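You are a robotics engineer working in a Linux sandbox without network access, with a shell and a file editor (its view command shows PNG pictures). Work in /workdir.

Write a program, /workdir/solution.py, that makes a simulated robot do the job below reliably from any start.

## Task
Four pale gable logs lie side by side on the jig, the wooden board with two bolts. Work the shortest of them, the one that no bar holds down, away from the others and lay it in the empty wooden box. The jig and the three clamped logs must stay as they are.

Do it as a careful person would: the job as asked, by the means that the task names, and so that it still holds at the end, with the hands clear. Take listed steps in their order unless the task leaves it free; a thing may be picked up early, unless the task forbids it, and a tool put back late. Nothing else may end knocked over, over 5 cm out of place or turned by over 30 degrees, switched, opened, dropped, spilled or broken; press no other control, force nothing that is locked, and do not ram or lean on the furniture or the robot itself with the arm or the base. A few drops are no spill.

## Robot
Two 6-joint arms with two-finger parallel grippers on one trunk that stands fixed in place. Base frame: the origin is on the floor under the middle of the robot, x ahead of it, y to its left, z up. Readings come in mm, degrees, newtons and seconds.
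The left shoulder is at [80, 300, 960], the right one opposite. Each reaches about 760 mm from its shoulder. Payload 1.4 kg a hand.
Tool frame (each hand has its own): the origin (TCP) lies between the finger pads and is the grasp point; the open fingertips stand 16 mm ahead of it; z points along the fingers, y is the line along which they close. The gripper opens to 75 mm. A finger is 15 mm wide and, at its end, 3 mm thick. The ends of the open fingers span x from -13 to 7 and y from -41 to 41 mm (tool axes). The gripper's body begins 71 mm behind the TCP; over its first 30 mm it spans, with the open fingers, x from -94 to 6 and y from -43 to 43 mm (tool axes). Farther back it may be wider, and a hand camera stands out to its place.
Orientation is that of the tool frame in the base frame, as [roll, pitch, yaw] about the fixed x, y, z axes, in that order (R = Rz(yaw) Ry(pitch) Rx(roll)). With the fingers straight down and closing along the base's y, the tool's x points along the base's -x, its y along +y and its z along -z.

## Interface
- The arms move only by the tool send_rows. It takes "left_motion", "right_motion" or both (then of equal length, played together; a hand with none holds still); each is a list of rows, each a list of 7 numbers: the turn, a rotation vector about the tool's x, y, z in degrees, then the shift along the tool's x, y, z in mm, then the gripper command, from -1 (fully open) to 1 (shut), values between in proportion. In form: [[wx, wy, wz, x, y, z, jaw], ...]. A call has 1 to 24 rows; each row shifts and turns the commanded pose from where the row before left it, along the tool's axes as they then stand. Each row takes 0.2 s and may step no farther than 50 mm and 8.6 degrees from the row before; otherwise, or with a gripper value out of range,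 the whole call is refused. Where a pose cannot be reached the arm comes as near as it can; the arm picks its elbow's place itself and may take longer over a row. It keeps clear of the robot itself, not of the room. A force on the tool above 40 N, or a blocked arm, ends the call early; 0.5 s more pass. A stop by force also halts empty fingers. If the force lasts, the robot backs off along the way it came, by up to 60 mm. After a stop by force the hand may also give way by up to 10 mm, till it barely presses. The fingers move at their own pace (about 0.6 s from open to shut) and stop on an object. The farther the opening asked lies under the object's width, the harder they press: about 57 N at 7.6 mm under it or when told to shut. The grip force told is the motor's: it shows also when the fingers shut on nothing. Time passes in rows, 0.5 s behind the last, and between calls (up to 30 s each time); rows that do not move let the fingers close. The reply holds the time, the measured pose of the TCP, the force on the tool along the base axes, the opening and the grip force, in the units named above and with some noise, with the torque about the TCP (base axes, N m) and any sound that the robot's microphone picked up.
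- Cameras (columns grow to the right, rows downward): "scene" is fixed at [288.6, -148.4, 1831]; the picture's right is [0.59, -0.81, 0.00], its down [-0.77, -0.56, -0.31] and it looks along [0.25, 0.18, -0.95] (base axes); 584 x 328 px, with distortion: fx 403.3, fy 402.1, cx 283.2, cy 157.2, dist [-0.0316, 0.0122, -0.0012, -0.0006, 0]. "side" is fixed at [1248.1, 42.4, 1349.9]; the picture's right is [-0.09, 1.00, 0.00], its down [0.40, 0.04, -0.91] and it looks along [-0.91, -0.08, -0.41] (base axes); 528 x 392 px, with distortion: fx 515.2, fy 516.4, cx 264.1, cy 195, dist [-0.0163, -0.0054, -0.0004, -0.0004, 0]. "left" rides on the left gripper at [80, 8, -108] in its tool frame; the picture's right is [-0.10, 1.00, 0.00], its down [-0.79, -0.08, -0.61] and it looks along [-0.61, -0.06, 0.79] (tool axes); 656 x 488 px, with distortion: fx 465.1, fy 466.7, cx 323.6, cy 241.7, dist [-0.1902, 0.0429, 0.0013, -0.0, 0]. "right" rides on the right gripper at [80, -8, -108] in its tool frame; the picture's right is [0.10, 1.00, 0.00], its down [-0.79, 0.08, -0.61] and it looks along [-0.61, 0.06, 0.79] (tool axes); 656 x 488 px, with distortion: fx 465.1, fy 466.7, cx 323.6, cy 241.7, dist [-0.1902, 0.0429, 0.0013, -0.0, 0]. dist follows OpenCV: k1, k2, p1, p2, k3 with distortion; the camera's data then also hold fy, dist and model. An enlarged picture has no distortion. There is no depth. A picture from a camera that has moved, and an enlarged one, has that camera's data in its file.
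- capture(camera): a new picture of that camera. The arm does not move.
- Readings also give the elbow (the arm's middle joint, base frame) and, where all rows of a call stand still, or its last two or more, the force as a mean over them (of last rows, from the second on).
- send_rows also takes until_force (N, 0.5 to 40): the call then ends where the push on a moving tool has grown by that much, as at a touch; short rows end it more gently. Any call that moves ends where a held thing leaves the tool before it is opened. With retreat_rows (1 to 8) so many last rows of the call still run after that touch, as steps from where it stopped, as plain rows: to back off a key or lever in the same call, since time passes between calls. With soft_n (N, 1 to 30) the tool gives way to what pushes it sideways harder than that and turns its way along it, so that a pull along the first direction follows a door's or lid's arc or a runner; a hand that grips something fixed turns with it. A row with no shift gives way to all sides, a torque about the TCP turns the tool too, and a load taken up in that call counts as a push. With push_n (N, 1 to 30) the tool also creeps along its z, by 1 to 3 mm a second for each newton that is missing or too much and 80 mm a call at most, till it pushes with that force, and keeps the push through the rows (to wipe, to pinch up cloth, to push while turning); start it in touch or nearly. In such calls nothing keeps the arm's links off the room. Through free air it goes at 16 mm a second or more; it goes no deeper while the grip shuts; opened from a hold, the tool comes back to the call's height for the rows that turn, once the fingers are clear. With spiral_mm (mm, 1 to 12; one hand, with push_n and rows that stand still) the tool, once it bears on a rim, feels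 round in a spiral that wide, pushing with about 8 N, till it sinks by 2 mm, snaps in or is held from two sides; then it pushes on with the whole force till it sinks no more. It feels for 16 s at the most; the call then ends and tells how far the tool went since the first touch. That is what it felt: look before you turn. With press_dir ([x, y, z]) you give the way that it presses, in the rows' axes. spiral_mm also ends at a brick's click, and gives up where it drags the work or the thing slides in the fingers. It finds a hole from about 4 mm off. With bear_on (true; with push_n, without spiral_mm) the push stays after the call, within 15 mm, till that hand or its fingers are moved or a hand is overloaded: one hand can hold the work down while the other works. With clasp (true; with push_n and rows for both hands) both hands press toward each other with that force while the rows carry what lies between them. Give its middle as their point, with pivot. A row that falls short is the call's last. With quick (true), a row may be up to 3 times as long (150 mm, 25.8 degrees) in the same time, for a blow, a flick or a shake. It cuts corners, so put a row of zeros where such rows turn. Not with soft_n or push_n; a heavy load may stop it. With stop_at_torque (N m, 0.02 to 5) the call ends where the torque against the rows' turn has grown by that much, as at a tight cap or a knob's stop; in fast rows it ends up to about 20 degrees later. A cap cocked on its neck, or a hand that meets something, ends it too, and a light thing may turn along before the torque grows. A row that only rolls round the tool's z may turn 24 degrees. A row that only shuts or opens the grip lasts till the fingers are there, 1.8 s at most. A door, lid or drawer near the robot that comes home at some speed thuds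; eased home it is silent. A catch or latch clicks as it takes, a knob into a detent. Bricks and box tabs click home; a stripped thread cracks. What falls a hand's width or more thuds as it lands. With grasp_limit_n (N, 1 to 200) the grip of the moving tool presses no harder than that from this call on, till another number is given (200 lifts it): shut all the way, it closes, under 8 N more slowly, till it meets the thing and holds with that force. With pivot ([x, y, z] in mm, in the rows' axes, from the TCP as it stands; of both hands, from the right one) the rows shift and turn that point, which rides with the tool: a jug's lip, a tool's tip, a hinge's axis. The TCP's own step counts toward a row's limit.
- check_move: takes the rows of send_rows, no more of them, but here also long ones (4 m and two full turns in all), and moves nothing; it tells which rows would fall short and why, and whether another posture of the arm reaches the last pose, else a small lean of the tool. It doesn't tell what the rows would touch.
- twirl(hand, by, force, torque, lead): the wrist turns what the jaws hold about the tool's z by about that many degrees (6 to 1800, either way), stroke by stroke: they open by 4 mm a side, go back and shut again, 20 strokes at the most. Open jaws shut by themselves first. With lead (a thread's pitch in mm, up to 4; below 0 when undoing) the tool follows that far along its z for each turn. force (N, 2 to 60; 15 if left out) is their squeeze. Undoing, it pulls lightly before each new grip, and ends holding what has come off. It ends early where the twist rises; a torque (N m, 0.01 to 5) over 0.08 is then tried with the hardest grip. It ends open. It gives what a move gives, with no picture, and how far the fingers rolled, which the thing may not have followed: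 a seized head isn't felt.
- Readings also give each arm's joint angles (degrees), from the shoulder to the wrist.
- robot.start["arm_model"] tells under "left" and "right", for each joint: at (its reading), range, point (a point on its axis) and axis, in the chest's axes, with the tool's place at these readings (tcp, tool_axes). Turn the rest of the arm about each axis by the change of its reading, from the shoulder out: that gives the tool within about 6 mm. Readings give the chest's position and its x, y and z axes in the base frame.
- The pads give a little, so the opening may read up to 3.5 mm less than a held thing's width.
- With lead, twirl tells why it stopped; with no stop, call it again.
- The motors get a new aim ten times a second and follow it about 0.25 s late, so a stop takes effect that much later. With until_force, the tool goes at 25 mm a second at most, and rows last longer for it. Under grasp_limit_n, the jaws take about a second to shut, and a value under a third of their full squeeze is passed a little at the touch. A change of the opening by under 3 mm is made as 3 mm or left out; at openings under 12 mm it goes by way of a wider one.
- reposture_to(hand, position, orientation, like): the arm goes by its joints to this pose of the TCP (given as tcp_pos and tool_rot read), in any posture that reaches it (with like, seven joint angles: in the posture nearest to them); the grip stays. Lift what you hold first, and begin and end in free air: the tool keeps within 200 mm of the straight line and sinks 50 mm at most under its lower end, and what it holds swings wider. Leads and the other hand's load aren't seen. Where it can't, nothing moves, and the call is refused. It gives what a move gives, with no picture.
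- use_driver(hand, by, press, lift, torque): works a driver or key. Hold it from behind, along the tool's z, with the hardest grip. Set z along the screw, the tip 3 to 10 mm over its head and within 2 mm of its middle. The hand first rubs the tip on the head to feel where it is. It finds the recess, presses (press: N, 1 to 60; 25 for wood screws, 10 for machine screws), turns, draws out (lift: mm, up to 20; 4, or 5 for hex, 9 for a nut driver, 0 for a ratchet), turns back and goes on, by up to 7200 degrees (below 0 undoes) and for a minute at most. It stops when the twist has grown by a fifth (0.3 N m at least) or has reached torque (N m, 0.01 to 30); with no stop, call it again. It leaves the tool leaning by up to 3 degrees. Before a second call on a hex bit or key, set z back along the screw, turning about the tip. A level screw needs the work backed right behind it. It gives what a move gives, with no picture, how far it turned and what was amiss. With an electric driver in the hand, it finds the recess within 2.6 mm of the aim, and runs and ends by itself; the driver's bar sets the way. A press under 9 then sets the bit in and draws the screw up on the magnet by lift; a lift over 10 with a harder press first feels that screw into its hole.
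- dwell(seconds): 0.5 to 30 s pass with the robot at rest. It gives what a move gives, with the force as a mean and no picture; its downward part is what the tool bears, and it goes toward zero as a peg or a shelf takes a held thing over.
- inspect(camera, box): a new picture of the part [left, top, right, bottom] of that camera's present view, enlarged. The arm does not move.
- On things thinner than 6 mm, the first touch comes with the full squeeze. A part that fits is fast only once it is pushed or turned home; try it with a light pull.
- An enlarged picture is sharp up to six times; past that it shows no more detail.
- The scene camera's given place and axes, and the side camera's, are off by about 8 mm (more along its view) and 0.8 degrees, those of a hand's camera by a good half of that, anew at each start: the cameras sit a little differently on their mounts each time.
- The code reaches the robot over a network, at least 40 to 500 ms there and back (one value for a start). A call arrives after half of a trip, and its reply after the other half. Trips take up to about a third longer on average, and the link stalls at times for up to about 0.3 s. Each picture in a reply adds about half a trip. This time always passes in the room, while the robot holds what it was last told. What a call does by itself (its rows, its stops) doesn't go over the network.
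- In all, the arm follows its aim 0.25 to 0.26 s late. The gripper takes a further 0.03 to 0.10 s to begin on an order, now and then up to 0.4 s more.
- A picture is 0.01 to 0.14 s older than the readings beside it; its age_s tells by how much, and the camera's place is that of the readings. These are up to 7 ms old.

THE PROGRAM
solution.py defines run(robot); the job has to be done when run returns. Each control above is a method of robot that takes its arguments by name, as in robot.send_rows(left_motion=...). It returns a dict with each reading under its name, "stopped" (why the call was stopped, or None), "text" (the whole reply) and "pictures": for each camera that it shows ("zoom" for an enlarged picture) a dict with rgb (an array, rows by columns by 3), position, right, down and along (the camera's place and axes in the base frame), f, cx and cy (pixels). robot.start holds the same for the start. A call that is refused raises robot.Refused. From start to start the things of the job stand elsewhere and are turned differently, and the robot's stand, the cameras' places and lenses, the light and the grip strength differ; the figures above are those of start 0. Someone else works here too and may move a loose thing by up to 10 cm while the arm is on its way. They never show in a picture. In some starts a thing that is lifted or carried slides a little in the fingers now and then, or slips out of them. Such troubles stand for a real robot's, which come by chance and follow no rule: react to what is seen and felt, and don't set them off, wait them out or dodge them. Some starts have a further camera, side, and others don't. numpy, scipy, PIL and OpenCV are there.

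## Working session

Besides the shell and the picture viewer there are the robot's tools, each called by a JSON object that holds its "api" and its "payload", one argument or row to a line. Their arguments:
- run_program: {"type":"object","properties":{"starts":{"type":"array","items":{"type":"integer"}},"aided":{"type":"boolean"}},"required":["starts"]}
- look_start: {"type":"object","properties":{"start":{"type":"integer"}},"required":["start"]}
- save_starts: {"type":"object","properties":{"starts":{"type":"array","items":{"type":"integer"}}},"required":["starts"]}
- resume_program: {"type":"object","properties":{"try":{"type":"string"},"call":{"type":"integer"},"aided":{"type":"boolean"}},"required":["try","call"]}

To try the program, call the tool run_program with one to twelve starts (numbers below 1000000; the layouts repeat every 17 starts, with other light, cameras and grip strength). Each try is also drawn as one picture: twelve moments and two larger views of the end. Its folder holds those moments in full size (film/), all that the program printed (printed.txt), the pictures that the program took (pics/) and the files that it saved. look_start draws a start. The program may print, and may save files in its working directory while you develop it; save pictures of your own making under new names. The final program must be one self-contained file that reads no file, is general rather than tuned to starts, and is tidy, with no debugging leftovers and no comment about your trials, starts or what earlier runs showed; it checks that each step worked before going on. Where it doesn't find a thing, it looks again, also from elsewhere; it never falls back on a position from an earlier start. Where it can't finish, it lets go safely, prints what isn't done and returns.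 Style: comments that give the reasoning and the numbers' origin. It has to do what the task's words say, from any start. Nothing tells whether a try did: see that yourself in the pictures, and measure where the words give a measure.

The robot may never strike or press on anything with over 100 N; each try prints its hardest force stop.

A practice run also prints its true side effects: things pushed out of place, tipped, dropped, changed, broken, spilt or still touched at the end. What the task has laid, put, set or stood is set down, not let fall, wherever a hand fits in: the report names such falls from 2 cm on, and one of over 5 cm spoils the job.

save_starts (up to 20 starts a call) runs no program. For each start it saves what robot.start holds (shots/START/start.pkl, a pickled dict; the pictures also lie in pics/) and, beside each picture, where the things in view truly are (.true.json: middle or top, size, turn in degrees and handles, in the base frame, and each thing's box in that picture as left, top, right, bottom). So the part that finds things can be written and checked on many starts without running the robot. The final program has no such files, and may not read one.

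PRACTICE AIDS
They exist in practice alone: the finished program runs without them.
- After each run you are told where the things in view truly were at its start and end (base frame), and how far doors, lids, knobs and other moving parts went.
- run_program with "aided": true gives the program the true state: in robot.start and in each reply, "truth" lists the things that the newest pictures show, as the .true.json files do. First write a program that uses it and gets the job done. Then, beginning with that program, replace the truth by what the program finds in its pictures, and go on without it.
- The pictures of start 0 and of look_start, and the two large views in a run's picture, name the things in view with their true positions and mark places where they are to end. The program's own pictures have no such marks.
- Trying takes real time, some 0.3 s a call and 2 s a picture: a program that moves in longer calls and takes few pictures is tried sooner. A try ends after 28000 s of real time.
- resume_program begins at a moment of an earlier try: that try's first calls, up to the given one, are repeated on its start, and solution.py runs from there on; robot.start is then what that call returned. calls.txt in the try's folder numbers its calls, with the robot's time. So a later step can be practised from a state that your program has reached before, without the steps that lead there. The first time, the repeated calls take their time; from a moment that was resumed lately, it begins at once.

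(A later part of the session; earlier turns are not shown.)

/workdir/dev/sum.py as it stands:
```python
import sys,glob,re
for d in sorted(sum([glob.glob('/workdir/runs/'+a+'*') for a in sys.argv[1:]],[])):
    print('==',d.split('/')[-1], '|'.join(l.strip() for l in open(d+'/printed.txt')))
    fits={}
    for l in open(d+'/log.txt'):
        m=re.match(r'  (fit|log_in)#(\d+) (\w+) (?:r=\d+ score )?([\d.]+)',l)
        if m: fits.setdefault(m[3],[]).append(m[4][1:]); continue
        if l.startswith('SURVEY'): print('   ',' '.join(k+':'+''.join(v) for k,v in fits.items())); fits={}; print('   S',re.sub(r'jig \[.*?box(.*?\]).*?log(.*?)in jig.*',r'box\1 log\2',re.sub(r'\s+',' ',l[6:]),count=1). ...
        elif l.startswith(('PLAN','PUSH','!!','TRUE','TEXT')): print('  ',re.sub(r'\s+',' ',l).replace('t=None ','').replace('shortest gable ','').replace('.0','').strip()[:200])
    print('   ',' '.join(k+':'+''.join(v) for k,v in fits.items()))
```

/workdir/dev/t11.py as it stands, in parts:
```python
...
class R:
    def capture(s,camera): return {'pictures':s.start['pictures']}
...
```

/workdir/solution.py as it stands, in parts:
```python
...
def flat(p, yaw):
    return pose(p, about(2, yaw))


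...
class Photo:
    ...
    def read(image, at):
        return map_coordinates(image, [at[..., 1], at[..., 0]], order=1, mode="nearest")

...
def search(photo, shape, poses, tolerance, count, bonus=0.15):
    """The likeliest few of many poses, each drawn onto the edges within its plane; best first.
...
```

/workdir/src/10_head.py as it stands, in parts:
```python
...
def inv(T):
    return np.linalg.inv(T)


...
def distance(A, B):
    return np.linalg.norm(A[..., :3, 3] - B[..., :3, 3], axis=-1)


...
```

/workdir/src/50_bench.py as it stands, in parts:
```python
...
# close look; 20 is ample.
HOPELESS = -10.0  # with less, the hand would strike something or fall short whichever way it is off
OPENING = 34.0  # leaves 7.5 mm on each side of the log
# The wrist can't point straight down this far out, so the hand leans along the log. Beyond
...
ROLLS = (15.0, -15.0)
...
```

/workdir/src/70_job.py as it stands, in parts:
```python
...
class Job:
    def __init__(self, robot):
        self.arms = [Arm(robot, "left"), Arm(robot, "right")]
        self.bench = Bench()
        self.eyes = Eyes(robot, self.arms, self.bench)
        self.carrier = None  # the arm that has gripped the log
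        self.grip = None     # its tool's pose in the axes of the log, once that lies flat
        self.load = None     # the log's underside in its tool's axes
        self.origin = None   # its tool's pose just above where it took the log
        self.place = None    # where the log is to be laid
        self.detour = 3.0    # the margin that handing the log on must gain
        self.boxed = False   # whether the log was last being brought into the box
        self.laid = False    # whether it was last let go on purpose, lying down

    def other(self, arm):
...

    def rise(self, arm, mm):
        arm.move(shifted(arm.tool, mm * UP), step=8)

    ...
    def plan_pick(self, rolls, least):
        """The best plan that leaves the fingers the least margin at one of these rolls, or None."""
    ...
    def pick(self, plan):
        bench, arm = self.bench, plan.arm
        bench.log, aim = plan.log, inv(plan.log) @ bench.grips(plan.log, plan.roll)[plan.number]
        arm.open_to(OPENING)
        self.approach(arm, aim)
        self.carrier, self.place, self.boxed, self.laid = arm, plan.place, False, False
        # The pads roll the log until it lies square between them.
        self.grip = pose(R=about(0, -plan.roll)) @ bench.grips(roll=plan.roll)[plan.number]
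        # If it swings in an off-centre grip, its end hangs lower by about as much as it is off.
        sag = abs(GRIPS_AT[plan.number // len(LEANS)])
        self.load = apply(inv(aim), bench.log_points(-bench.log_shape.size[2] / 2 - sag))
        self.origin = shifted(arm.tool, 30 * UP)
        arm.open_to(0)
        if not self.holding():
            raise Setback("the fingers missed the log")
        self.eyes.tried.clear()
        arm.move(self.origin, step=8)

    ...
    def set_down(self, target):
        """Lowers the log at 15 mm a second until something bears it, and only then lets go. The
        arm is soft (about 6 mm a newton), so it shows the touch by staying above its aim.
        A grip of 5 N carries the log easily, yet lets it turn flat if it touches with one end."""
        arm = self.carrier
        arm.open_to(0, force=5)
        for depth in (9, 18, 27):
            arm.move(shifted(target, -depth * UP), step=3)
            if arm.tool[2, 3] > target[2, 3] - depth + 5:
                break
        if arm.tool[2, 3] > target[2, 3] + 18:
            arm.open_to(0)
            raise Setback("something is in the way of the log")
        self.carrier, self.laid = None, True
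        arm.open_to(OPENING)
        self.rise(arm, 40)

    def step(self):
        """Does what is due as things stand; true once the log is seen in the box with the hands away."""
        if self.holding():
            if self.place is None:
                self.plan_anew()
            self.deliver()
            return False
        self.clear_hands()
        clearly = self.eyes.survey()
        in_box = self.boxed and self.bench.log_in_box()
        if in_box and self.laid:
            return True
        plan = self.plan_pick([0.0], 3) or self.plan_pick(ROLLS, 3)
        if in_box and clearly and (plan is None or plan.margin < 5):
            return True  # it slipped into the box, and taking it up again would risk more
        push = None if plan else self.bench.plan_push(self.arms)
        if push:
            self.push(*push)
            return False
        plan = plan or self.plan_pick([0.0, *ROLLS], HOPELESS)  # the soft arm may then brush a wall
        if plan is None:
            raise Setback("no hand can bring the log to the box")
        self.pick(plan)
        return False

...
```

```bash
cd /workdir && python - <<'EOF'
def sub(path, old, new):
    s=open(path).read(); assert s.count(old)==1, (path, old, s.count(old)); open(path,'w').write(s.replace(old,new))
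sub('src/50_bench.py','''HOPELESS = -10.0  # with less, the hand would strike something or fall short whichever way it is off
''','''SNUG = 3.0        # the fingers have room
TIGHT = -6.0      # a finger may brush a wall, and the soft arm give way; one on top of a log rates -7
HOPELESS = -10.0  # with less, the hand would strike something or fall short whichever way it is off
''')
sub('src/50_bench.py','OPENING = 34.0  # leaves','OPENING = 34.0    # leaves')
sub('src/70_job.py','self.plan_pick([0.0], 3) or self.plan_pick(ROLLS, 3)','self.plan_pick([0.0], SNUG) or self.plan_pick(ROLLS, SNUG)')
sub('src/70_job.py','self.plan_pick([0.0, *ROLLS], HOPELESS)  # the soft arm may then brush a wall','self.plan_pick([0.0, *ROLLS], TIGHT)')
EOF
dev/build.sh dev; cat >> solution.py <<'EOF'

_run2 = run
def run(robot):
    for n in ("scene", "side"):
        if n not in robot.start["pictures"]:
            try: robot.start["pictures"][n] = robot.capture(camera=n)["pictures"][n]
            except Exception as e: print("no", n)
    _init = Job.__init__
    def init(self, r):
        _init(self, r); self.eyes.expected = flat(EXP, 0)
    Job.__init__ = init
    _run2(robot)
EXP = [690, -195, 882]
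EOF
grep -n "3004" -r runs/041_start3004/*.txt | head; ls runs/041_start3004; cat runs/042_start3004/log.txt | grep -E "SURVEY|TRUE|PLAN" | cut -c1-260
```

```text
1409 solution.py
calls.txt
film
film.png
pics
printed.txt
solution.py
TRUE t=None shortest gable log [536.0, 171.0, 887.0] -60.0 5 [877.0, 897.0]
TRUE t=None kit box [547.0, -150.0, 900.0] -92.0 0 [870.0, 930.0]
SURVEY jig [621.8 239.7 886.4] [ 0.  -4.5  0.5] box [ 553.2 -141.1  870. ] [ 0.   0.  88.5] log [539.7 179.8 887. ] [ -4.5   2.5 121. ] in jig [-82.4 -59.2   7.1] [ -0.6   0.2 120.5] front [438.4 139.7 870. ] [ 0.   0.  -0.3]
PLAN None
TRUE t=None shortest gable log [483.0, 220.0, 877.0] -50.0 0 [870.0, 884.0]
SURVEY jig [621.5 239.7 886.4] [ 0.  -4.5  0.5] box [ 553.2 -141.1  870. ] [ 0.   0.  88.5] log [486.6 228.6 877. ] [  0.    0.  130.3] in jig [-135.3  -10.1    1.2] [  3.5  -2.9 129.7] front [438.4 139.7 870. ] [ 0.   0.  -0.3]
PLAN (13.6, 'left', -50, -2, 38, '[504.  24. 877.] [0. 0. 0.]')
TRUE t=None shortest gable log [508.0, 24.0, 913.0] -1.0 5 [903.0, 924.0]
TRUE t=None shortest gable log [504.0, 11.0, 877.0] 0.0 0 [870.0, 884.0]
SURVEY jig [621.4 239.7 886.4] [ 0.  -4.5  0.5] box [ 553.2 -141.1  870. ] [ 0.   0.  88.5] log [509.3  20.4 877. ] [0.  0.  0.8] in jig [-114.3 -218.4   -0.4] [0.  4.5 0.3] front [438.4 139.7 870. ] [ 0.   0.  -0.3]
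PLAN (18.1, 'right', 1, -2, 38, '[ 561.6 -165.3  882. ] [ 0.   0.  78.5]')
TRUE t=None shortest gable log [572.0, 22.0, 877.0] 0.0 0 [870.0, 884.0]
SURVEY jig [621.4 239.7 886.4] [ 0.  -4.5  0.5] box [ 553.2 -141.1  870. ] [ 0.   0.  88.5] log [577.9  31.8 877. ] [   0.     0.  -179.6] in jig [ -45.8 -207.6   -5.8] [  0.   -4.5 179.9] front [438.4 139.7 870. ] [ 0.   0.  -0.3]
PLAN (7.9, 'right', 0, -2, 38, '[ 561.6 -165.3  882. ] [ 0.   0.  78.5]')
TRUE t=None shortest gable log [557.0, -179.0, 954.0] 78.0 1 [946.0, 963.0]
TRUE t=None shortest gable log [555.0, -175.0, 923.0] 79.0 0 [915.0, 931.0]
TRUE t=None shortest gable log [555.0, -175.0, 882.0] 78.0 0 [875.0, 889.0]
SURVEY jig [621.4 239.7 886.4] [ 0.  -4.5  0.5] box [ 553.2 -141.   870. ] [ 0.   0.  88.5] log [ 561.4 -165.4  882. ] [ 0.   0.  78.6] in jig [ -63.4 -404.6    0.6] [ 4.4  0.9 78.2] front [438.4 139.7 870. ] [ 0.   0.  -0.3]
```

{"api": "resume_program", "payload": {
  "try": "041_start3006",
  "call": 144,
  "aided": true
}}

```text
start 3006: the program ran to its end; ended at 377 s after 56 calls; force stops 0; side effects: none; picture: runs/048_start3006/film.png
truly, at the start (base frame, mm): shortest gable log middle [586.0, 171.0, 887.0], turned -60.0 degrees; kit box top [675.0, -161.0, 875.0], turned 98.0 degrees; short gable log middle [602.0, 181.0, 888.0], turned -60.0 degrees; long gable log middle [619.0, 191.0, 890.0], turned -60.0 degrees; longest gable log middle [636.0, 201.0, 891.0], turned -60.0 degrees; long hold-down bar middle [659.0, 197.0, 906.0], turned -33.0 degrees; small parts jig middle [667.0, 230.0, 905.0], turned -90.0 degrees; left wing nut middle [661.0, 195.0, 921.0], turned -90.0 degrees; kit box middle [675.0, -161.0, 900.0], turned 98.0 degrees; heel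 block middle [717.0, 161.0, 897.0], turned -120.0 degrees; heel block middle [665.0, 71.0, 893.0], turned -60.0 degrees; sanding block middle [800.0, -370.0, 885.0], turned -82.0 degrees; pine offcut middle [791.0, -190.0, 877.0], turned -133.0 degrees; pine offcut middle [800.0, -145.0, 877.0], turned -9.0 degrees
truly, at the end (base frame, mm): shortest gable log middle [697.0, -210.0, 882.0], turned 8.0 degrees; kit box top [683.0, -161.0, 875.0], turned 98.0 degrees; short gable log middle [603.0, 181.0, 888.0], turned -60.0 degrees; long gable log middle [619.0, 191.0, 890.0], turned -60.0 degrees; longest gable log middle [636.0, 201.0, 891.0], turned -60.0 degrees; long hold-down bar middle [659.0, 197.0, 906.0], turned -33.0 degrees; left wing nut middle [661.0, 195.0, 921.0], turned -90.0 degrees; small parts jig middle [667.0, 230.0, 905.0], turned -90.0 degrees; kit box middle [683.0, -161.0, 900.0], turned 98.0 degrees
The shortest log lies in the box.
```

```bash
cd /workdir; python dev/sum.py 048; grep -E "load|open_to" runs/048_start3006/log.txt | cut -c1-200
```

```text
== 048_start3006 The shortest log lies in the box.
   TRUE log [703, -200, 909] 9 32 [875, 943]
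   TRUE kit box [682, -162, 900] 98 0 [870, 930]
    FING:.83.90 JIG:.79 BOX:.64.64.65.64.63.64.69 scene:.74
   S box [ 657. -173.8 870. ] log [ 680.9 -226.3 882. ] [ 0. 0. 170.9]
   PLAN (7.3, 'right', -9, -2, 38, '[ 663.4 -221.3 882. ] [0. 0. 7.6]') roll 0
   TRUE log [681, -199, 989] 9 28 [957, 1020]
   TRUE log [695, -210, 950] 8 27 [919, 981]
   TRUE log [697, -210, 882] 8 0 [875, 889]
   TRUE kit box [683, -161, 900] 98 0 [870, 930]
    hBOX:.64.63.66.65.57 BOX:.65.60.64.70 LOG:.24.00 JIG:.80 scene:.86
   S box [ 657.2 -173.8 870. ] log [ 670.7 -222.4 882. ] [0. 0. 7.6]
    
    r open_to 34.0 {} [ 310.1 -374.   990.1] w 34.5
    r open_to 0 {} [ 674.1 -225.2  891.9] w 18.3
  load [ 652.  -211.8  963.3] grip [-8.   0.   9.5]
  load [ 663.7 -222.3  924.2] grip [-8.   0.   9.5]
    r open_to 0 {'force': 5} [ 653.8 -224.1  932.8] w 19.1
    r open_to 34.0 {} [ 658.8 -224.6  890.6] w 34.2
    r open_to 75.0 {} [ 308.3 -373.3  991.9] w 74.8
```

View /workdir/runs/048_start3006/film.png

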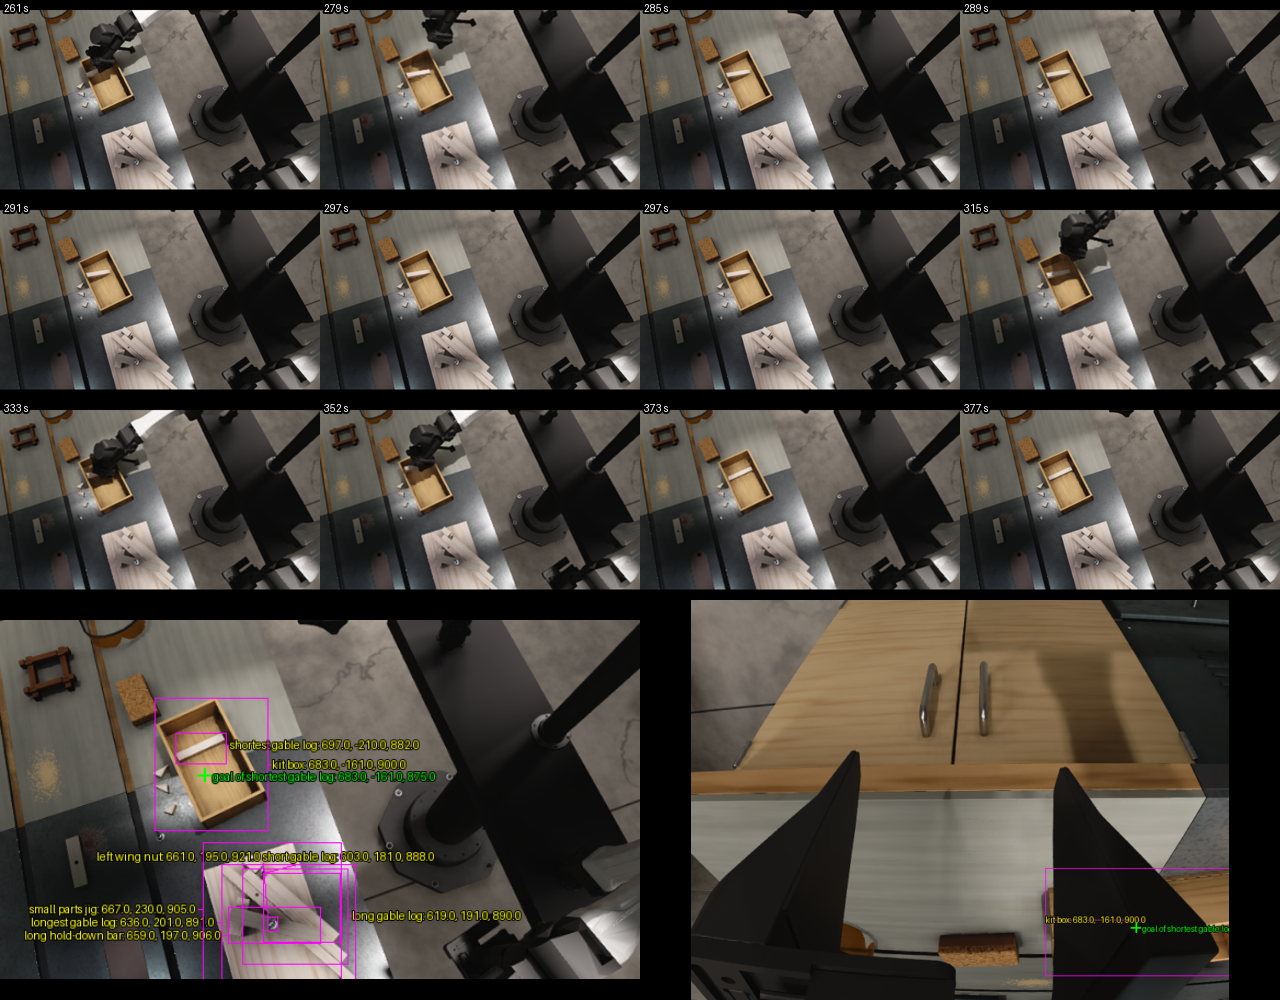

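```bash
cd /workdir && cat > dev/t50.py <<'EOF'
import glob,re,numpy as np
np.set_printoptions(precision=1,suppress=True,linewidth=200)
num=lambda s:np.array([float(x) for x in re.findall(r'-?\d+\.?\d*',s)])
rows=[]
for d in sorted(glob.glob('/workdir/runs/0[2-4]*/log.txt')):
    L=open(d).read().splitlines(); plan=None; state=None
    for l in L:
        if l.startswith('PLAN') and "'[" in l: plan=num(l[l.index("'["):l.rindex("]'")]); state='plan'
        elif l.startswith('plan_anew'): plan=None
        elif l.startswith('set_down'): state='down'
        elif l.startswith('SURVEY') and state=='down' and plan is not None and plan[2]>880:
            m=re.search(r' log (\[.*?\]) (\[.*?\])',l); p,r=num(m[1]),num(m[2])
            dy=(r[2]-plan[5]+90)%180-90; c,s=np.cos(np.radians(plan[5])),np.sin(np.radians(plan[5])); e=p-plan[:3]
            rows.append([e[0]*c+e[1]*s,-e[0]*s+e[1]*c,e[2],dy]); state=None
            if np.linalg.norm(e)>9 or abs(dy)>6: print(d.split('/')[-2],np.array(rows[-1]))
R=np.array(rows); print(len(R),R.mean(0),R.std(0))
EOF
python dev/t50.py; sed -i 's/^EXP = .*/EXP = [560, 20, 877]/' solution.py; grep -c . runs/041_start3004/calls.txt
```

```text
027_start40 [ 9.3 -3.5  0.  -0.2]
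027_start57 [ 8.8 -2.7  0.  -0.1]
028_start42 [ 9.2  4.7  0.  -0.3]
035_start133 [-19.7 351.7  21.6 -67.6]
56 [ 4.4  5.6  0.4 -1.3] [ 4.  46.7  2.9  8.9]
125
```

{"api": "resume_program", "payload": {
  "try": "041_start3004",
  "call": 74,
  "aided": true
}}

```text
start 3004: the program ran to its end; ended at 294 s after 86 calls; force stops 0; side effects: none; picture: runs/049_start3004/film.png
truly, at the start (base frame, mm): shortest gable log middle [536.0, 171.0, 887.0], turned -60.0 degrees; kit box top [547.0, -150.0, 875.0], turned -92.0 degrees; short gable log middle [552.0, 181.0, 888.0], turned -60.0 degrees; long gable log middle [569.0, 191.0, 890.0], turned -60.0 degrees; longest gable log middle [586.0, 201.0, 891.0], turned -60.0 degrees; small parts jig middle [617.0, 230.0, 905.0], turned -90.0 degrees; long hold-down bar middle [609.0, 197.0, 906.0], turned -33.0 degrees; left wing nut middle [611.0, 195.0, 921.0], turned -90.0 degrees; kit box middle [547.0, -150.0, 900.0], turned -92.0 degrees; heel block middle [667.0, 161.0, 897.0], turned -120.0 degrees; heel block middle [615.0, 71.0, 893.0], turned -60.0 degrees; eraser middle [735.0, 390.0, 876.0], turned -102.0 degrees; sanding block middle [750.0, -370.0, 885.0], turned -82.0 degrees
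truly, at the end (base frame, mm): shortest gable log middle [555.0, -174.0, 882.0], turned 78.0 degrees; kit box top [547.0, -150.0, 875.0], turned -92.0 degrees; short gable log middle [552.0, 181.0, 888.0], turned -60.0 degrees; long gable log middle [569.0, 191.0, 890.0], turned -60.0 degrees; longest gable log middle [586.0, 201.0, 891.0], turned -60.0 degrees; kit box middle [547.0, -150.0, 900.0], turned -92.0 degrees; left wing nut middle [611.0, 196.0, 921.0], turned -90.0 degrees; long hold-down bar middle [609.0, 198.0, 906.0], turned -33.0 degrees; small parts jig middle [617.0, 230.0, 905.0], turned -90.0 degrees; heel block middle [667.0, 161.0, 897.0], turned -120.0 degrees; heel block middle [614.0, 71.0, 893.0], turned -60.0 degrees
The shortest log lies in the box.
```

```bash
cd /workdir && python dev/sum.py 049; grep -E "load|open_to" runs/049_start3004/log.txt | cut -c1-200
```

```text
== 049_start3004 The shortest log lies in the box.
   TRUE log [564, -2, 877] 0 0 [870, 884]
   TRUE kit box [547, -150, 900] -92 0 [870, 930]
    FING:.85.91 JIG:.76 BOX:.83.82 scene:.90
   S box [ 553.2 -141.1 870. ] log [570.2 8. 877. ] [ 0. 0. -0.1]
   PLAN (11.7, 'left', 0, -2, 25, '[492. 40. 877.] [ 0. 0. -12.]') roll -15
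   TRUE log [483, 34, 911] -11 2 [903, 919]
   TRUE log [488, 29, 877] -12 0 [870, 884]
    hBOXJIG:.68.61.62 LOG:.75.76.73.76 hJIGBOX:.66 JIG:.77.77 BOX:.83 scene:.84
   S box [ 553.2 -141.1 870. ] log [492.8 37.8 877. ] [ 0. 0. 168.4]
   PLAN (20.6, 'right', -12, -2, 38, '[ 561.6 -165.3 882. ] [ 0. 0. 78.5]') roll 0
   TRUE log [555, -177, 944] 77 3 [935, 954]
   TRUE log [555, -174, 917] 79 1 [910, 925]
   TRUE log [555, -174, 882] 78 0 [875, 889]
    hJIGBOX:.70.68.65 LOG:.86.74.67.82.75 hBOX:.70.69 BOX:.70.69.83.82 JIG:.77 scene:.84
   S box [ 553.2 -141.1 870. ] log [ 561.2 -165. 882. ] [ 0. 0. 78.4]
    
    l open_to 34.0 {} [ 301.5  352.1 1001.1] w 33.8
    l open_to 0 {} [568.7  10.5 901.8] w 18.0
  load [487.6  43.7 912.2] grip [-1.5 -0.4 18.8]
    l open_to 0 {'force': 5} [489.5  42.  937.3] w 18.7
    l open_to 34.0 {} [491.4  38.7 897.8] w 33.8
    l open_to 75.0 {} [308.6 369.1 991.3] w 74.9
    r open_to 34.0 {} [ 307.8 -382.1  988.5] w 33.8
    r open_to 0 {} [482.3  41.5 891. ] w 18.4
  load [ 560.9 -170.   946.7] grip [-9.1  0.6 11.5]
  load [ 561.1 -166.8  918.7] grip [-8.6  0.4 12.2]
    r open_to 0 {'force': 5} [ 558.7 -175.7  927.8] w 18.7
    r open_to 34.0 {} [ 559.3 -175.8  894.5] w 33.8
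    r open_to 75.0 {} [ 308.8 -369.8  990.6] w 74.9
```

View /workdir/runs/049_start3004/film.png

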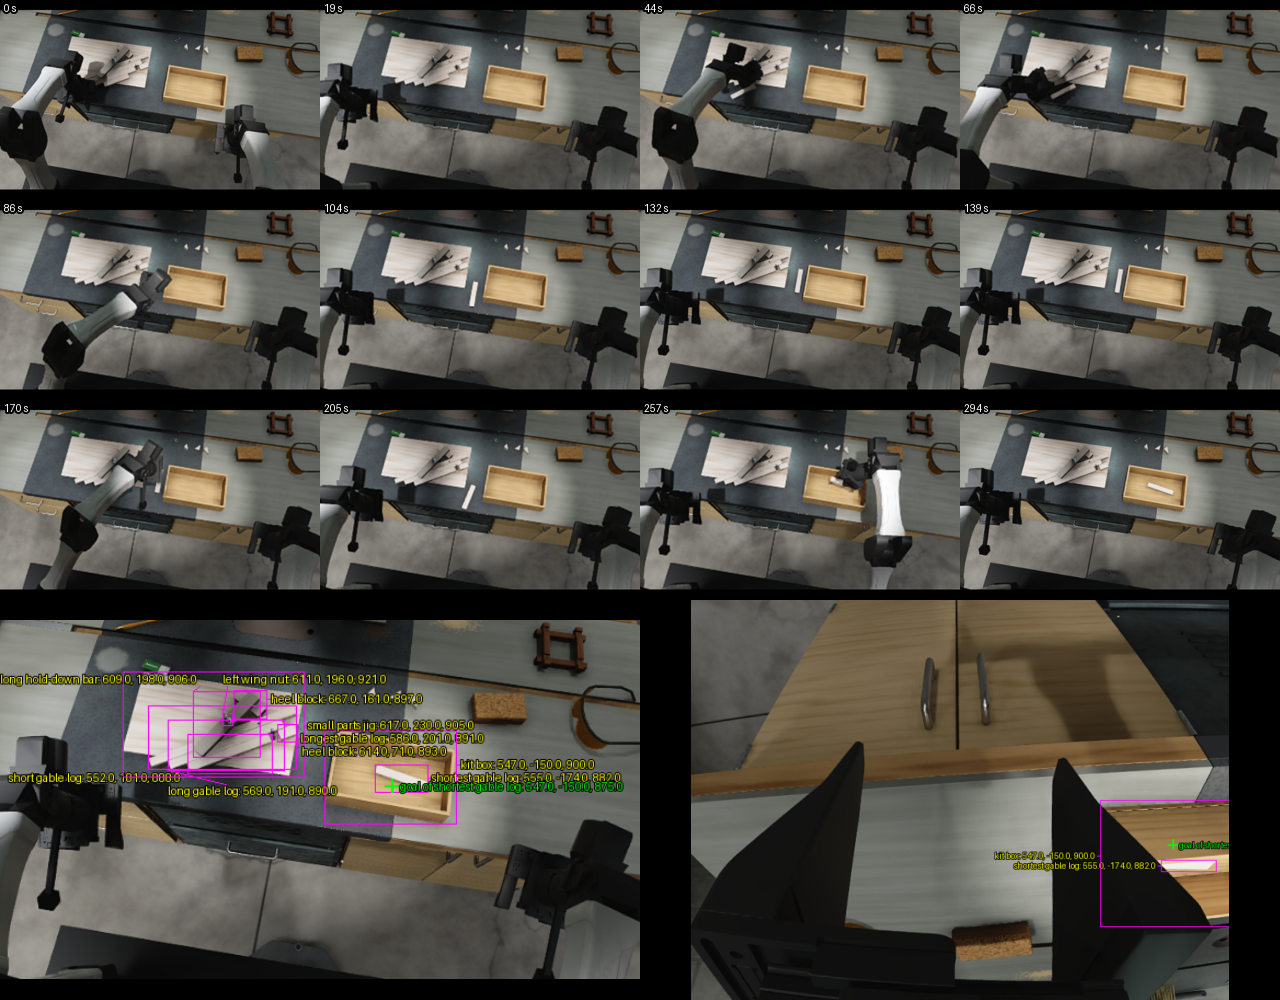

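```bash
cd /workdir && python - <<'EOF'
def sub(path, old, new):
    s=open(path).read(); assert s.count(old)==1, (path, old, s.count(old)); open(path,'w').write(s.replace(old,new))
J='src/70_job.py'
sub(J,'''        self.laid = False    # whether it was last let go on purpose, lying down
''','''        self.laid = None     # where it was set down, unless it has been gripped since
''')
sub(J,'arm, plan.place, False, False','arm, plan.place, False, None')
sub(J,'''        self.carrier, self.laid = None, True
''','''        self.carrier, self.laid = None, target @ inv(self.grip)
''')
sub(J,'''    def rise(self, arm, mm):
''','''    def lies_as_laid(self):
        """Whether the log is seen where it was set down, within 15 mm and 8 degrees.
        One that leans on the rim can seem to lie flat, but then it seems shifted or askew."""
        log, laid = self.bench.log, self.laid
        return laid is not None and distance(log, laid) < 15 and abs(log[:3, 0] @ laid[:3, 0]) > 0.99

    def rise(self, arm, mm):
''')
sub(J,'if in_box and self.laid:','if in_box and self.lies_as_laid():')
sub(J,'return True  # it slipped into the box, and taking it up again would risk more','return True  # it has slipped or been moved, but taking it up again would risk more')
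EOF
dev/build.sh dev; awk 'length>120{print FILENAME": "FNR}' src/*.py
```

```text
1415 solution.py
```

{"api": "run_program", "payload": {
  "starts": [3006,14,31,48,40,57,42,3004],
  "aided": true
}}

```text
start 3006: the program ran to its end; ended at 267 s after 136 calls; force stops 0; side effects: none; picture: runs/050_start3006/film.png
truly, at the start (base frame, mm): shortest gable log middle [586.0, 171.0, 887.0], turned -60.0 degrees; kit box top [675.0, -161.0, 875.0], turned 98.0 degrees; short gable log middle [602.0, 181.0, 888.0], turned -60.0 degrees; long gable log middle [619.0, 191.0, 890.0], turned -60.0 degrees; longest gable log middle [636.0, 201.0, 891.0], turned -60.0 degrees; long hold-down bar middle [659.0, 197.0, 906.0], turned -33.0 degrees; small parts jig middle [667.0, 230.0, 905.0], turned -90.0 degrees; left wing nut middle [661.0, 195.0, 921.0], turned -90.0 degrees; kit box middle [675.0, -161.0, 900.0], turned 98.0 degrees; heel block middle [717.0, 161.0, 897.0], turned -120.0 degrees; heel block middle [665.0, 71.0, 893.0], turned -60.0 degrees; sanding block middle [800.0, -370.0, 885.0], turned -82.0 degrees; pine offcut middle [791.0, -190.0, 877.0], turned -133.0 degrees; pine offcut middle [800.0, -145.0, 877.0], turned -9.0 degrees
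truly, at the end (base frame, mm): shortest gable log middle [691.0, -209.0, 882.0], turned 8.0 degrees; kit box top [675.0, -161.0, 875.0], turned 98.0 degrees; short gable log middle [602.0, 181.0, 888.0], turned -60.0 degrees; long gable log middle [619.0, 191.0, 890.0], turned -60.0 degrees; longest gable log middle [636.0, 201.0, 891.0], turned -60.0 degrees; long hold-down bar middle [659.0, 197.0, 906.0], turned -33.0 degrees; left wing nut middle [661.0, 195.0, 921.0], turned -90.0 degrees; small parts jig middle [667.0, 230.0, 905.0], turned -90.0 degrees; kit box middle [675.0, -161.0, 900.0], turned 98.0 degrees; heel block middle [717.0, 161.0, 897.0], turned -120.0 degrees
Setback: the log is not where it was seen
The shortest log lies in the box.

start 14: the program ran to its end; ended at 227 s after 111 calls; force stops 0; side effects: none; picture: runs/050_start14/film.png
truly, at the start (base frame, mm): shortest gable log middle [586.0, 171.0, 887.0], turned -60.0 degrees; kit box top [675.0, -161.0, 875.0], turned 98.0 degrees; short gable log middle [602.0, 181.0, 888.0], turned -60.0 degrees; long gable log middle [619.0, 191.0, 890.0], turned -60.0 degrees; longest gable log middle [636.0, 201.0, 891.0], turned -60.0 degrees; long hold-down bar middle [659.0, 197.0, 906.0], turned -33.0 degrees; small parts jig middle [667.0, 230.0, 905.0], turned -90.0 degrees; left wing nut middle [661.0, 195.0, 921.0], turned -90.0 degrees; kit box middle [675.0, -161.0, 900.0], turned 98.0 degrees; heel block middle [717.0, 161.0, 897.0], turned -120.0 degrees; heel block middle [665.0, 71.0, 893.0], turned -60.0 degrees; sanding block middle [800.0, -370.0, 885.0], turned -82.0 degrees; pine offcut middle [791.0, -190.0, 877.0], turned -133.0 degrees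; pine offcut middle [800.0, -145.0, 877.0], turned -9.0 degrees; pine offcut middle [794.0, -100.0, 877.0], turned -125.0 degrees
truly, at the end (base frame, mm): shortest gable log middle [690.0, -208.0, 882.0], turned 7.0 degrees; kit box top [675.0, -161.0, 875.0], turned 98.0 degrees; short gable log middle [602.0, 181.0, 888.0], turned -60.0 degrees; long gable log middle [619.0, 191.0, 890.0], turned -60.0 degrees; longest gable log middle [636.0, 201.0, 891.0], turned -60.0 degrees; long hold-down bar middle [659.0, 197.0, 906.0], turned -33.0 degrees; left wing nut middle [661.0, 195.0, 921.0], turned -90.0 degrees; small parts jig middle [667.0, 230.0, 905.0], turned -90.0 degrees; kit box middle [675.0, -161.0, 900.0], turned 98.0 degrees
The shortest log lies in the box.

start 31: the program ran to its end; ended at 202 s after 106 calls; force stops 0; side effects: none; picture: runs/050_start31/film.png
truly, at the start (base frame, mm): shortest gable log middle [586.0, 171.0, 887.0], turned -60.0 degrees; kit box top [675.0, -161.0, 875.0], turned 98.0 degrees; short gable log middle [602.0, 181.0, 888.0], turned -60.0 degrees; long gable log middle [619.0, 191.0, 890.0], turned -60.0 degrees; longest gable log middle [636.0, 201.0, 891.0], turned -60.0 degrees; long hold-down bar middle [659.0, 197.0, 906.0], turned -33.0 degrees; small parts jig middle [667.0, 230.0, 905.0], turned -90.0 degrees; left wing nut middle [661.0, 195.0, 921.0], turned -90.0 degrees; kit box middle [675.0, -161.0, 900.0], turned 98.0 degrees; heel block middle [717.0, 161.0, 897.0], turned -120.0 degrees; heel block middle [665.0, 71.0, 893.0], turned -60.0 degrees; eraser middle [785.0, 390.0, 876.0], turned -102.0 degrees; sanding block middle [800.0, -370.0, 885.0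], turned -82.0 degrees; pine offcut middle [791.0, -190.0, 877.0], turned -133.0 degrees; pine offcut middle [800.0, -145.0, 877.0], turned -9.0 degrees; pine offcut middle [794.0, -100.0, 877.0], turned -125.0 degrees
truly, at the end (base frame, mm): shortest gable log middle [691.0, -210.0, 882.0], turned 8.0 degrees; kit box top [675.0, -161.0, 875.0], turned 98.0 degrees; short gable log middle [603.0, 181.0, 888.0], turned -60.0 degrees; long gable log middle [619.0, 191.0, 890.0], turned -60.0 degrees; longest gable log middle [636.0, 201.0, 891.0], turned -60.0 degrees; long hold-down bar middle [659.0, 197.0, 906.0], turned -33.0 degrees; left wing nut middle [661.0, 195.0, 921.0], turned -90.0 degrees; small parts jig middle [667.0, 230.0, 905.0], turned -90.0 degrees; kit box middle [675.0, -161.0, 900.0], turned 98.0 degrees
The shortest log lies in the box.

start 48: the program ran to its end; ended at 201 s after 109 calls; force stops 0; side effects: none; picture: runs/050_start48/film.png
truly, at the start (base frame, mm): shortest gable log middle [586.0, 171.0, 887.0], turned -60.0 degrees; kit box top [675.0, -161.0, 875.0], turned 98.0 degrees; short gable log middle [602.0, 181.0, 888.0], turned -60.0 degrees; long gable log middle [619.0, 191.0, 890.0], turned -60.0 degrees; longest gable log middle [636.0, 201.0, 891.0], turned -60.0 degrees; long hold-down bar middle [659.0, 197.0, 906.0], turned -33.0 degrees; small parts jig middle [667.0, 230.0, 905.0], turned -90.0 degrees; left wing nut middle [661.0, 195.0, 921.0], turned -90.0 degrees; kit box middle [675.0, -161.0, 900.0], turned 98.0 degrees; heel block middle [717.0, 161.0, 897.0], turned -120.0 degrees; heel block middle [665.0, 71.0, 893.0], turned -60.0 degrees; eraser middle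 [785.0, 390.0, 876.0], turned -102.0 degrees; sanding block middle [800.0, -370.0, 885.0], turned -82.0 degrees; pine offcut middle [791.0, -190.0, 877.0], turned -133.0 degrees; pine offcut middle [800.0, -145.0, 877.0], turned -9.0 degrees
truly, at the end (base frame, mm): shortest gable log middle [688.0, -209.0, 882.0], turned 8.0 degrees; kit box top [675.0, -161.0, 875.0], turned 98.0 degrees; short gable log middle [602.0, 181.0, 888.0], turned -60.0 degrees; long gable log middle [619.0, 191.0, 890.0], turned -60.0 degrees; longest gable log middle [636.0, 201.0, 891.0], turned -60.0 degrees; long hold-down bar middle [659.0, 198.0, 906.0], turned -33.0 degrees; left wing nut middle [661.0, 196.0, 921.0], turned -90.0 degrees; small parts jig middle [667.0, 230.0, 905.0], turned -90.0 degrees; kit box middle [675.0, -161.0, 900.0], turned 98.0 degrees
The shortest log lies in the box.

start 40: the program ran to its end; ended at 211 s after 110 calls; force stops 0; side effects: none; picture: runs/050_start40/film.png
truly, at the start (base frame, mm): shortest gable log middle [586.0, 121.0, 887.0], turned -60.0 degrees; kit box top [580.0, -299.0, 875.0], turned -170.0 degrees; short gable log middle [602.0, 131.0, 888.0], turned -60.0 degrees; long gable log middle [619.0, 141.0, 890.0], turned -60.0 degrees; kit box middle [580.0, -299.0, 900.0], turned -170.0 degrees; longest gable log middle [636.0, 151.0, 891.0], turned -60.0 degrees; small parts jig middle [667.0, 180.0, 905.0], turned -90.0 degrees; long hold-down bar middle [659.0, 147.0, 906.0], turned -33.0 degrees; left wing nut middle [661.0, 145.0, 921.0], turned -90.0 degrees; heel block middle [717.0, 111.0, 897.0], turned -120.0 degrees; heel block middle [665.0, 21.0, 893.0], turned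 -60.0 degrees; eraser middle [785.0, 340.0, 876.0], turned -102.0 degrees
truly, at the end (base frame, mm): shortest gable log middle [559.0, -305.0, 882.0], turned 10.0 degrees; kit box top [580.0, -299.0, 875.0], turned -170.0 degrees; kit box middle [580.0, -299.0, 900.0], turned -170.0 degrees; short gable log middle [603.0, 131.0, 888.0], turned -59.0 degrees; long gable log middle [619.0, 141.0, 890.0], turned -59.0 degrees; longest gable log middle [636.0, 151.0, 891.0], turned -60.0 degrees; small parts jig middle [667.0, 180.0, 905.0], turned -90.0 degrees
truly, parts that move: left cupboard door turns from 0 (shut) to 110 (open) degrees: 0 at the start, 0 to 0 on the way, 0 at the end
The shortest log lies in the box.

start 57: the program ran to its end; ended at 257 s after 118 calls; force stops 0; side effects: none; picture: runs/050_start57/film.png
truly, at the start (base frame, mm): shortest gable log middle [586.0, 121.0, 887.0], turned -60.0 degrees; kit box top [580.0, -299.0, 875.0], turned -170.0 degrees; short gable log middle [602.0, 131.0, 888.0], turned -60.0 degrees; long gable log middle [619.0, 141.0, 890.0], turned -60.0 degrees; kit box middle [580.0, -299.0, 900.0], turned -170.0 degrees; longest gable log middle [636.0, 151.0, 891.0], turned -60.0 degrees; small parts jig middle [667.0, 180.0, 905.0], turned -90.0 degrees; long hold-down bar middle [659.0, 147.0, 906.0], turned -33.0 degrees; left wing nut middle [661.0, 145.0, 921.0], turned -90.0 degrees; heel block middle [717.0, 111.0, 897.0], turned -120.0 degrees; heel block middle [665.0, 21.0, 893.0], turned -60.0 degrees; eraser middle [785.0, 340.0, 876.0], turned -102.0 degrees
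truly, at the end (base frame, mm): shortest gable log middle [556.0, -304.0, 882.0], turned 10.0 degrees; kit box top [580.0, -300.0, 875.0], turned -170.0 degrees; kit box middle [580.0, -300.0, 900.0], turned -170.0 degrees; short gable log middle [602.0, 131.0, 888.0], turned -60.0 degrees; long gable log middle [619.0, 141.0, 890.0], turned -60.0 degrees; longest gable log middle [636.0, 151.0, 891.0], turned -60.0 degrees; small parts jig middle [667.0, 180.0, 905.0], turned -90.0 degrees; long hold-down bar middle [659.0, 147.0, 906.0], turned -33.0 degrees; left wing nut middle [661.0, 145.0, 921.0], turned -90.0 degrees
The shortest log lies in the box.

start 42: the program ran to its end; ended at 191 s after 111 calls; force stops 0; side effects: none; picture: runs/050_start42/film.png
truly, at the start (base frame, mm): shortest gable log middle [586.0, 171.0, 887.0], turned -60.0 degrees; kit box top [602.0, -129.0, 875.0], turned -41.0 degrees; short gable log middle [602.0, 181.0, 888.0], turned -60.0 degrees; long gable log middle [619.0, 191.0, 890.0], turned -60.0 degrees; longest gable log middle [636.0, 201.0, 891.0], turned -60.0 degrees; kit box middle [602.0, -129.0, 900.0], turned -41.0 degrees; long hold-down bar middle [659.0, 197.0, 906.0], turned -33.0 degrees; small parts jig middle [667.0, 230.0, 905.0], turned -90.0 degrees; left wing nut middle [661.0, 195.0, 921.0], turned -90.0 degrees; heel block middle [717.0, 161.0, 897.0], turned -120.0 degrees; heel block middle [665.0, 71.0, 893.0], turned -60.0 degrees; eraser middle [785.0, 390.0, 876.0], turned -102.0 degrees; sanding block middle [800.0, -370.0, 885.0], turned -82.0 degrees; pine offcut middle [791.0, -190.0, 877.0], turned -133.0 degrees; pine offcut middle [800.0, -145.0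, 877.0], turned -9.0 degrees; pine offcut middle [794.0, -100.0, 877.0], turned -125.0 degrees
truly, at the end (base frame, mm): shortest gable log middle [593.0, -104.0, 882.0], turned -31.0 degrees; kit box top [602.0, -129.0, 875.0], turned -41.0 degrees; short gable log middle [602.0, 181.0, 888.0], turned -60.0 degrees; long gable log middle [619.0, 191.0, 890.0], turned -60.0 degrees; kit box middle [602.0, -129.0, 900.0], turned -41.0 degrees; longest gable log middle [636.0, 201.0, 891.0], turned -60.0 degrees; long hold-down bar middle [659.0, 197.0, 906.0], turned -33.0 degrees; left wing nut middle [661.0, 195.0, 921.0], turned -90.0 degrees; small parts jig middle [667.0, 230.0, 905.0], turned -90.0 degrees
The shortest log lies in the box.

start 3004: the program ran to its end; ended at 183 s after 105 calls; force stops 0; side effects: none; picture: runs/050_start3004/film.png
truly, at the start (base frame, mm): shortest gable log middle [536.0, 171.0, 887.0], turned -60.0 degrees; kit box top [547.0, -150.0, 875.0], turned -92.0 degrees; short gable log middle [552.0, 181.0, 888.0], turned -60.0 degrees; long gable log middle [569.0, 191.0, 890.0], turned -60.0 degrees; longest gable log middle [586.0, 201.0, 891.0], turned -60.0 degrees; small parts jig middle [617.0, 230.0, 905.0], turned -90.0 degrees; long hold-down bar middle [609.0, 197.0, 906.0], turned -33.0 degrees; left wing nut middle [611.0, 195.0, 921.0], turned -90.0 degrees; kit box middle [547.0, -150.0, 900.0], turned -92.0 degrees; heel block middle [667.0, 161.0, 897.0], turned -120.0 degrees; heel block middle [615.0, 71.0, 893.0], turned -60.0 degrees; eraser middle [735.0, 390.0, 876.0], turned -102.0 degrees; sanding block middle [750.0, -370.0, 885.0], turned -82.0 degrees
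truly, at the end (base frame, mm): shortest gable log middle [555.0, -174.0, 882.0], turned 78.0 degrees; kit box top [547.0, -150.0, 875.0], turned -92.0 degrees; short gable log middle [552.0, 181.0, 888.0], turned -60.0 degrees; long gable log middle [569.0, 191.0, 890.0], turned -60.0 degrees; longest gable log middle [586.0, 201.0, 891.0], turned -60.0 degrees; kit box middle [547.0, -150.0, 900.0], turned -92.0 degrees; left wing nut middle [611.0, 196.0, 921.0], turned -90.0 degrees; long hold-down bar middle [608.0, 198.0, 906.0], turned -33.0 degrees; small parts jig middle [617.0, 230.0, 905.0], turned -90.0 degrees; heel block middle [667.0, 161.0, 897.0], turned -120.0 degrees; heel block middle [614.0, 71.0, 893.0], turned -60.0 degrees
The shortest log lies in the box.
```

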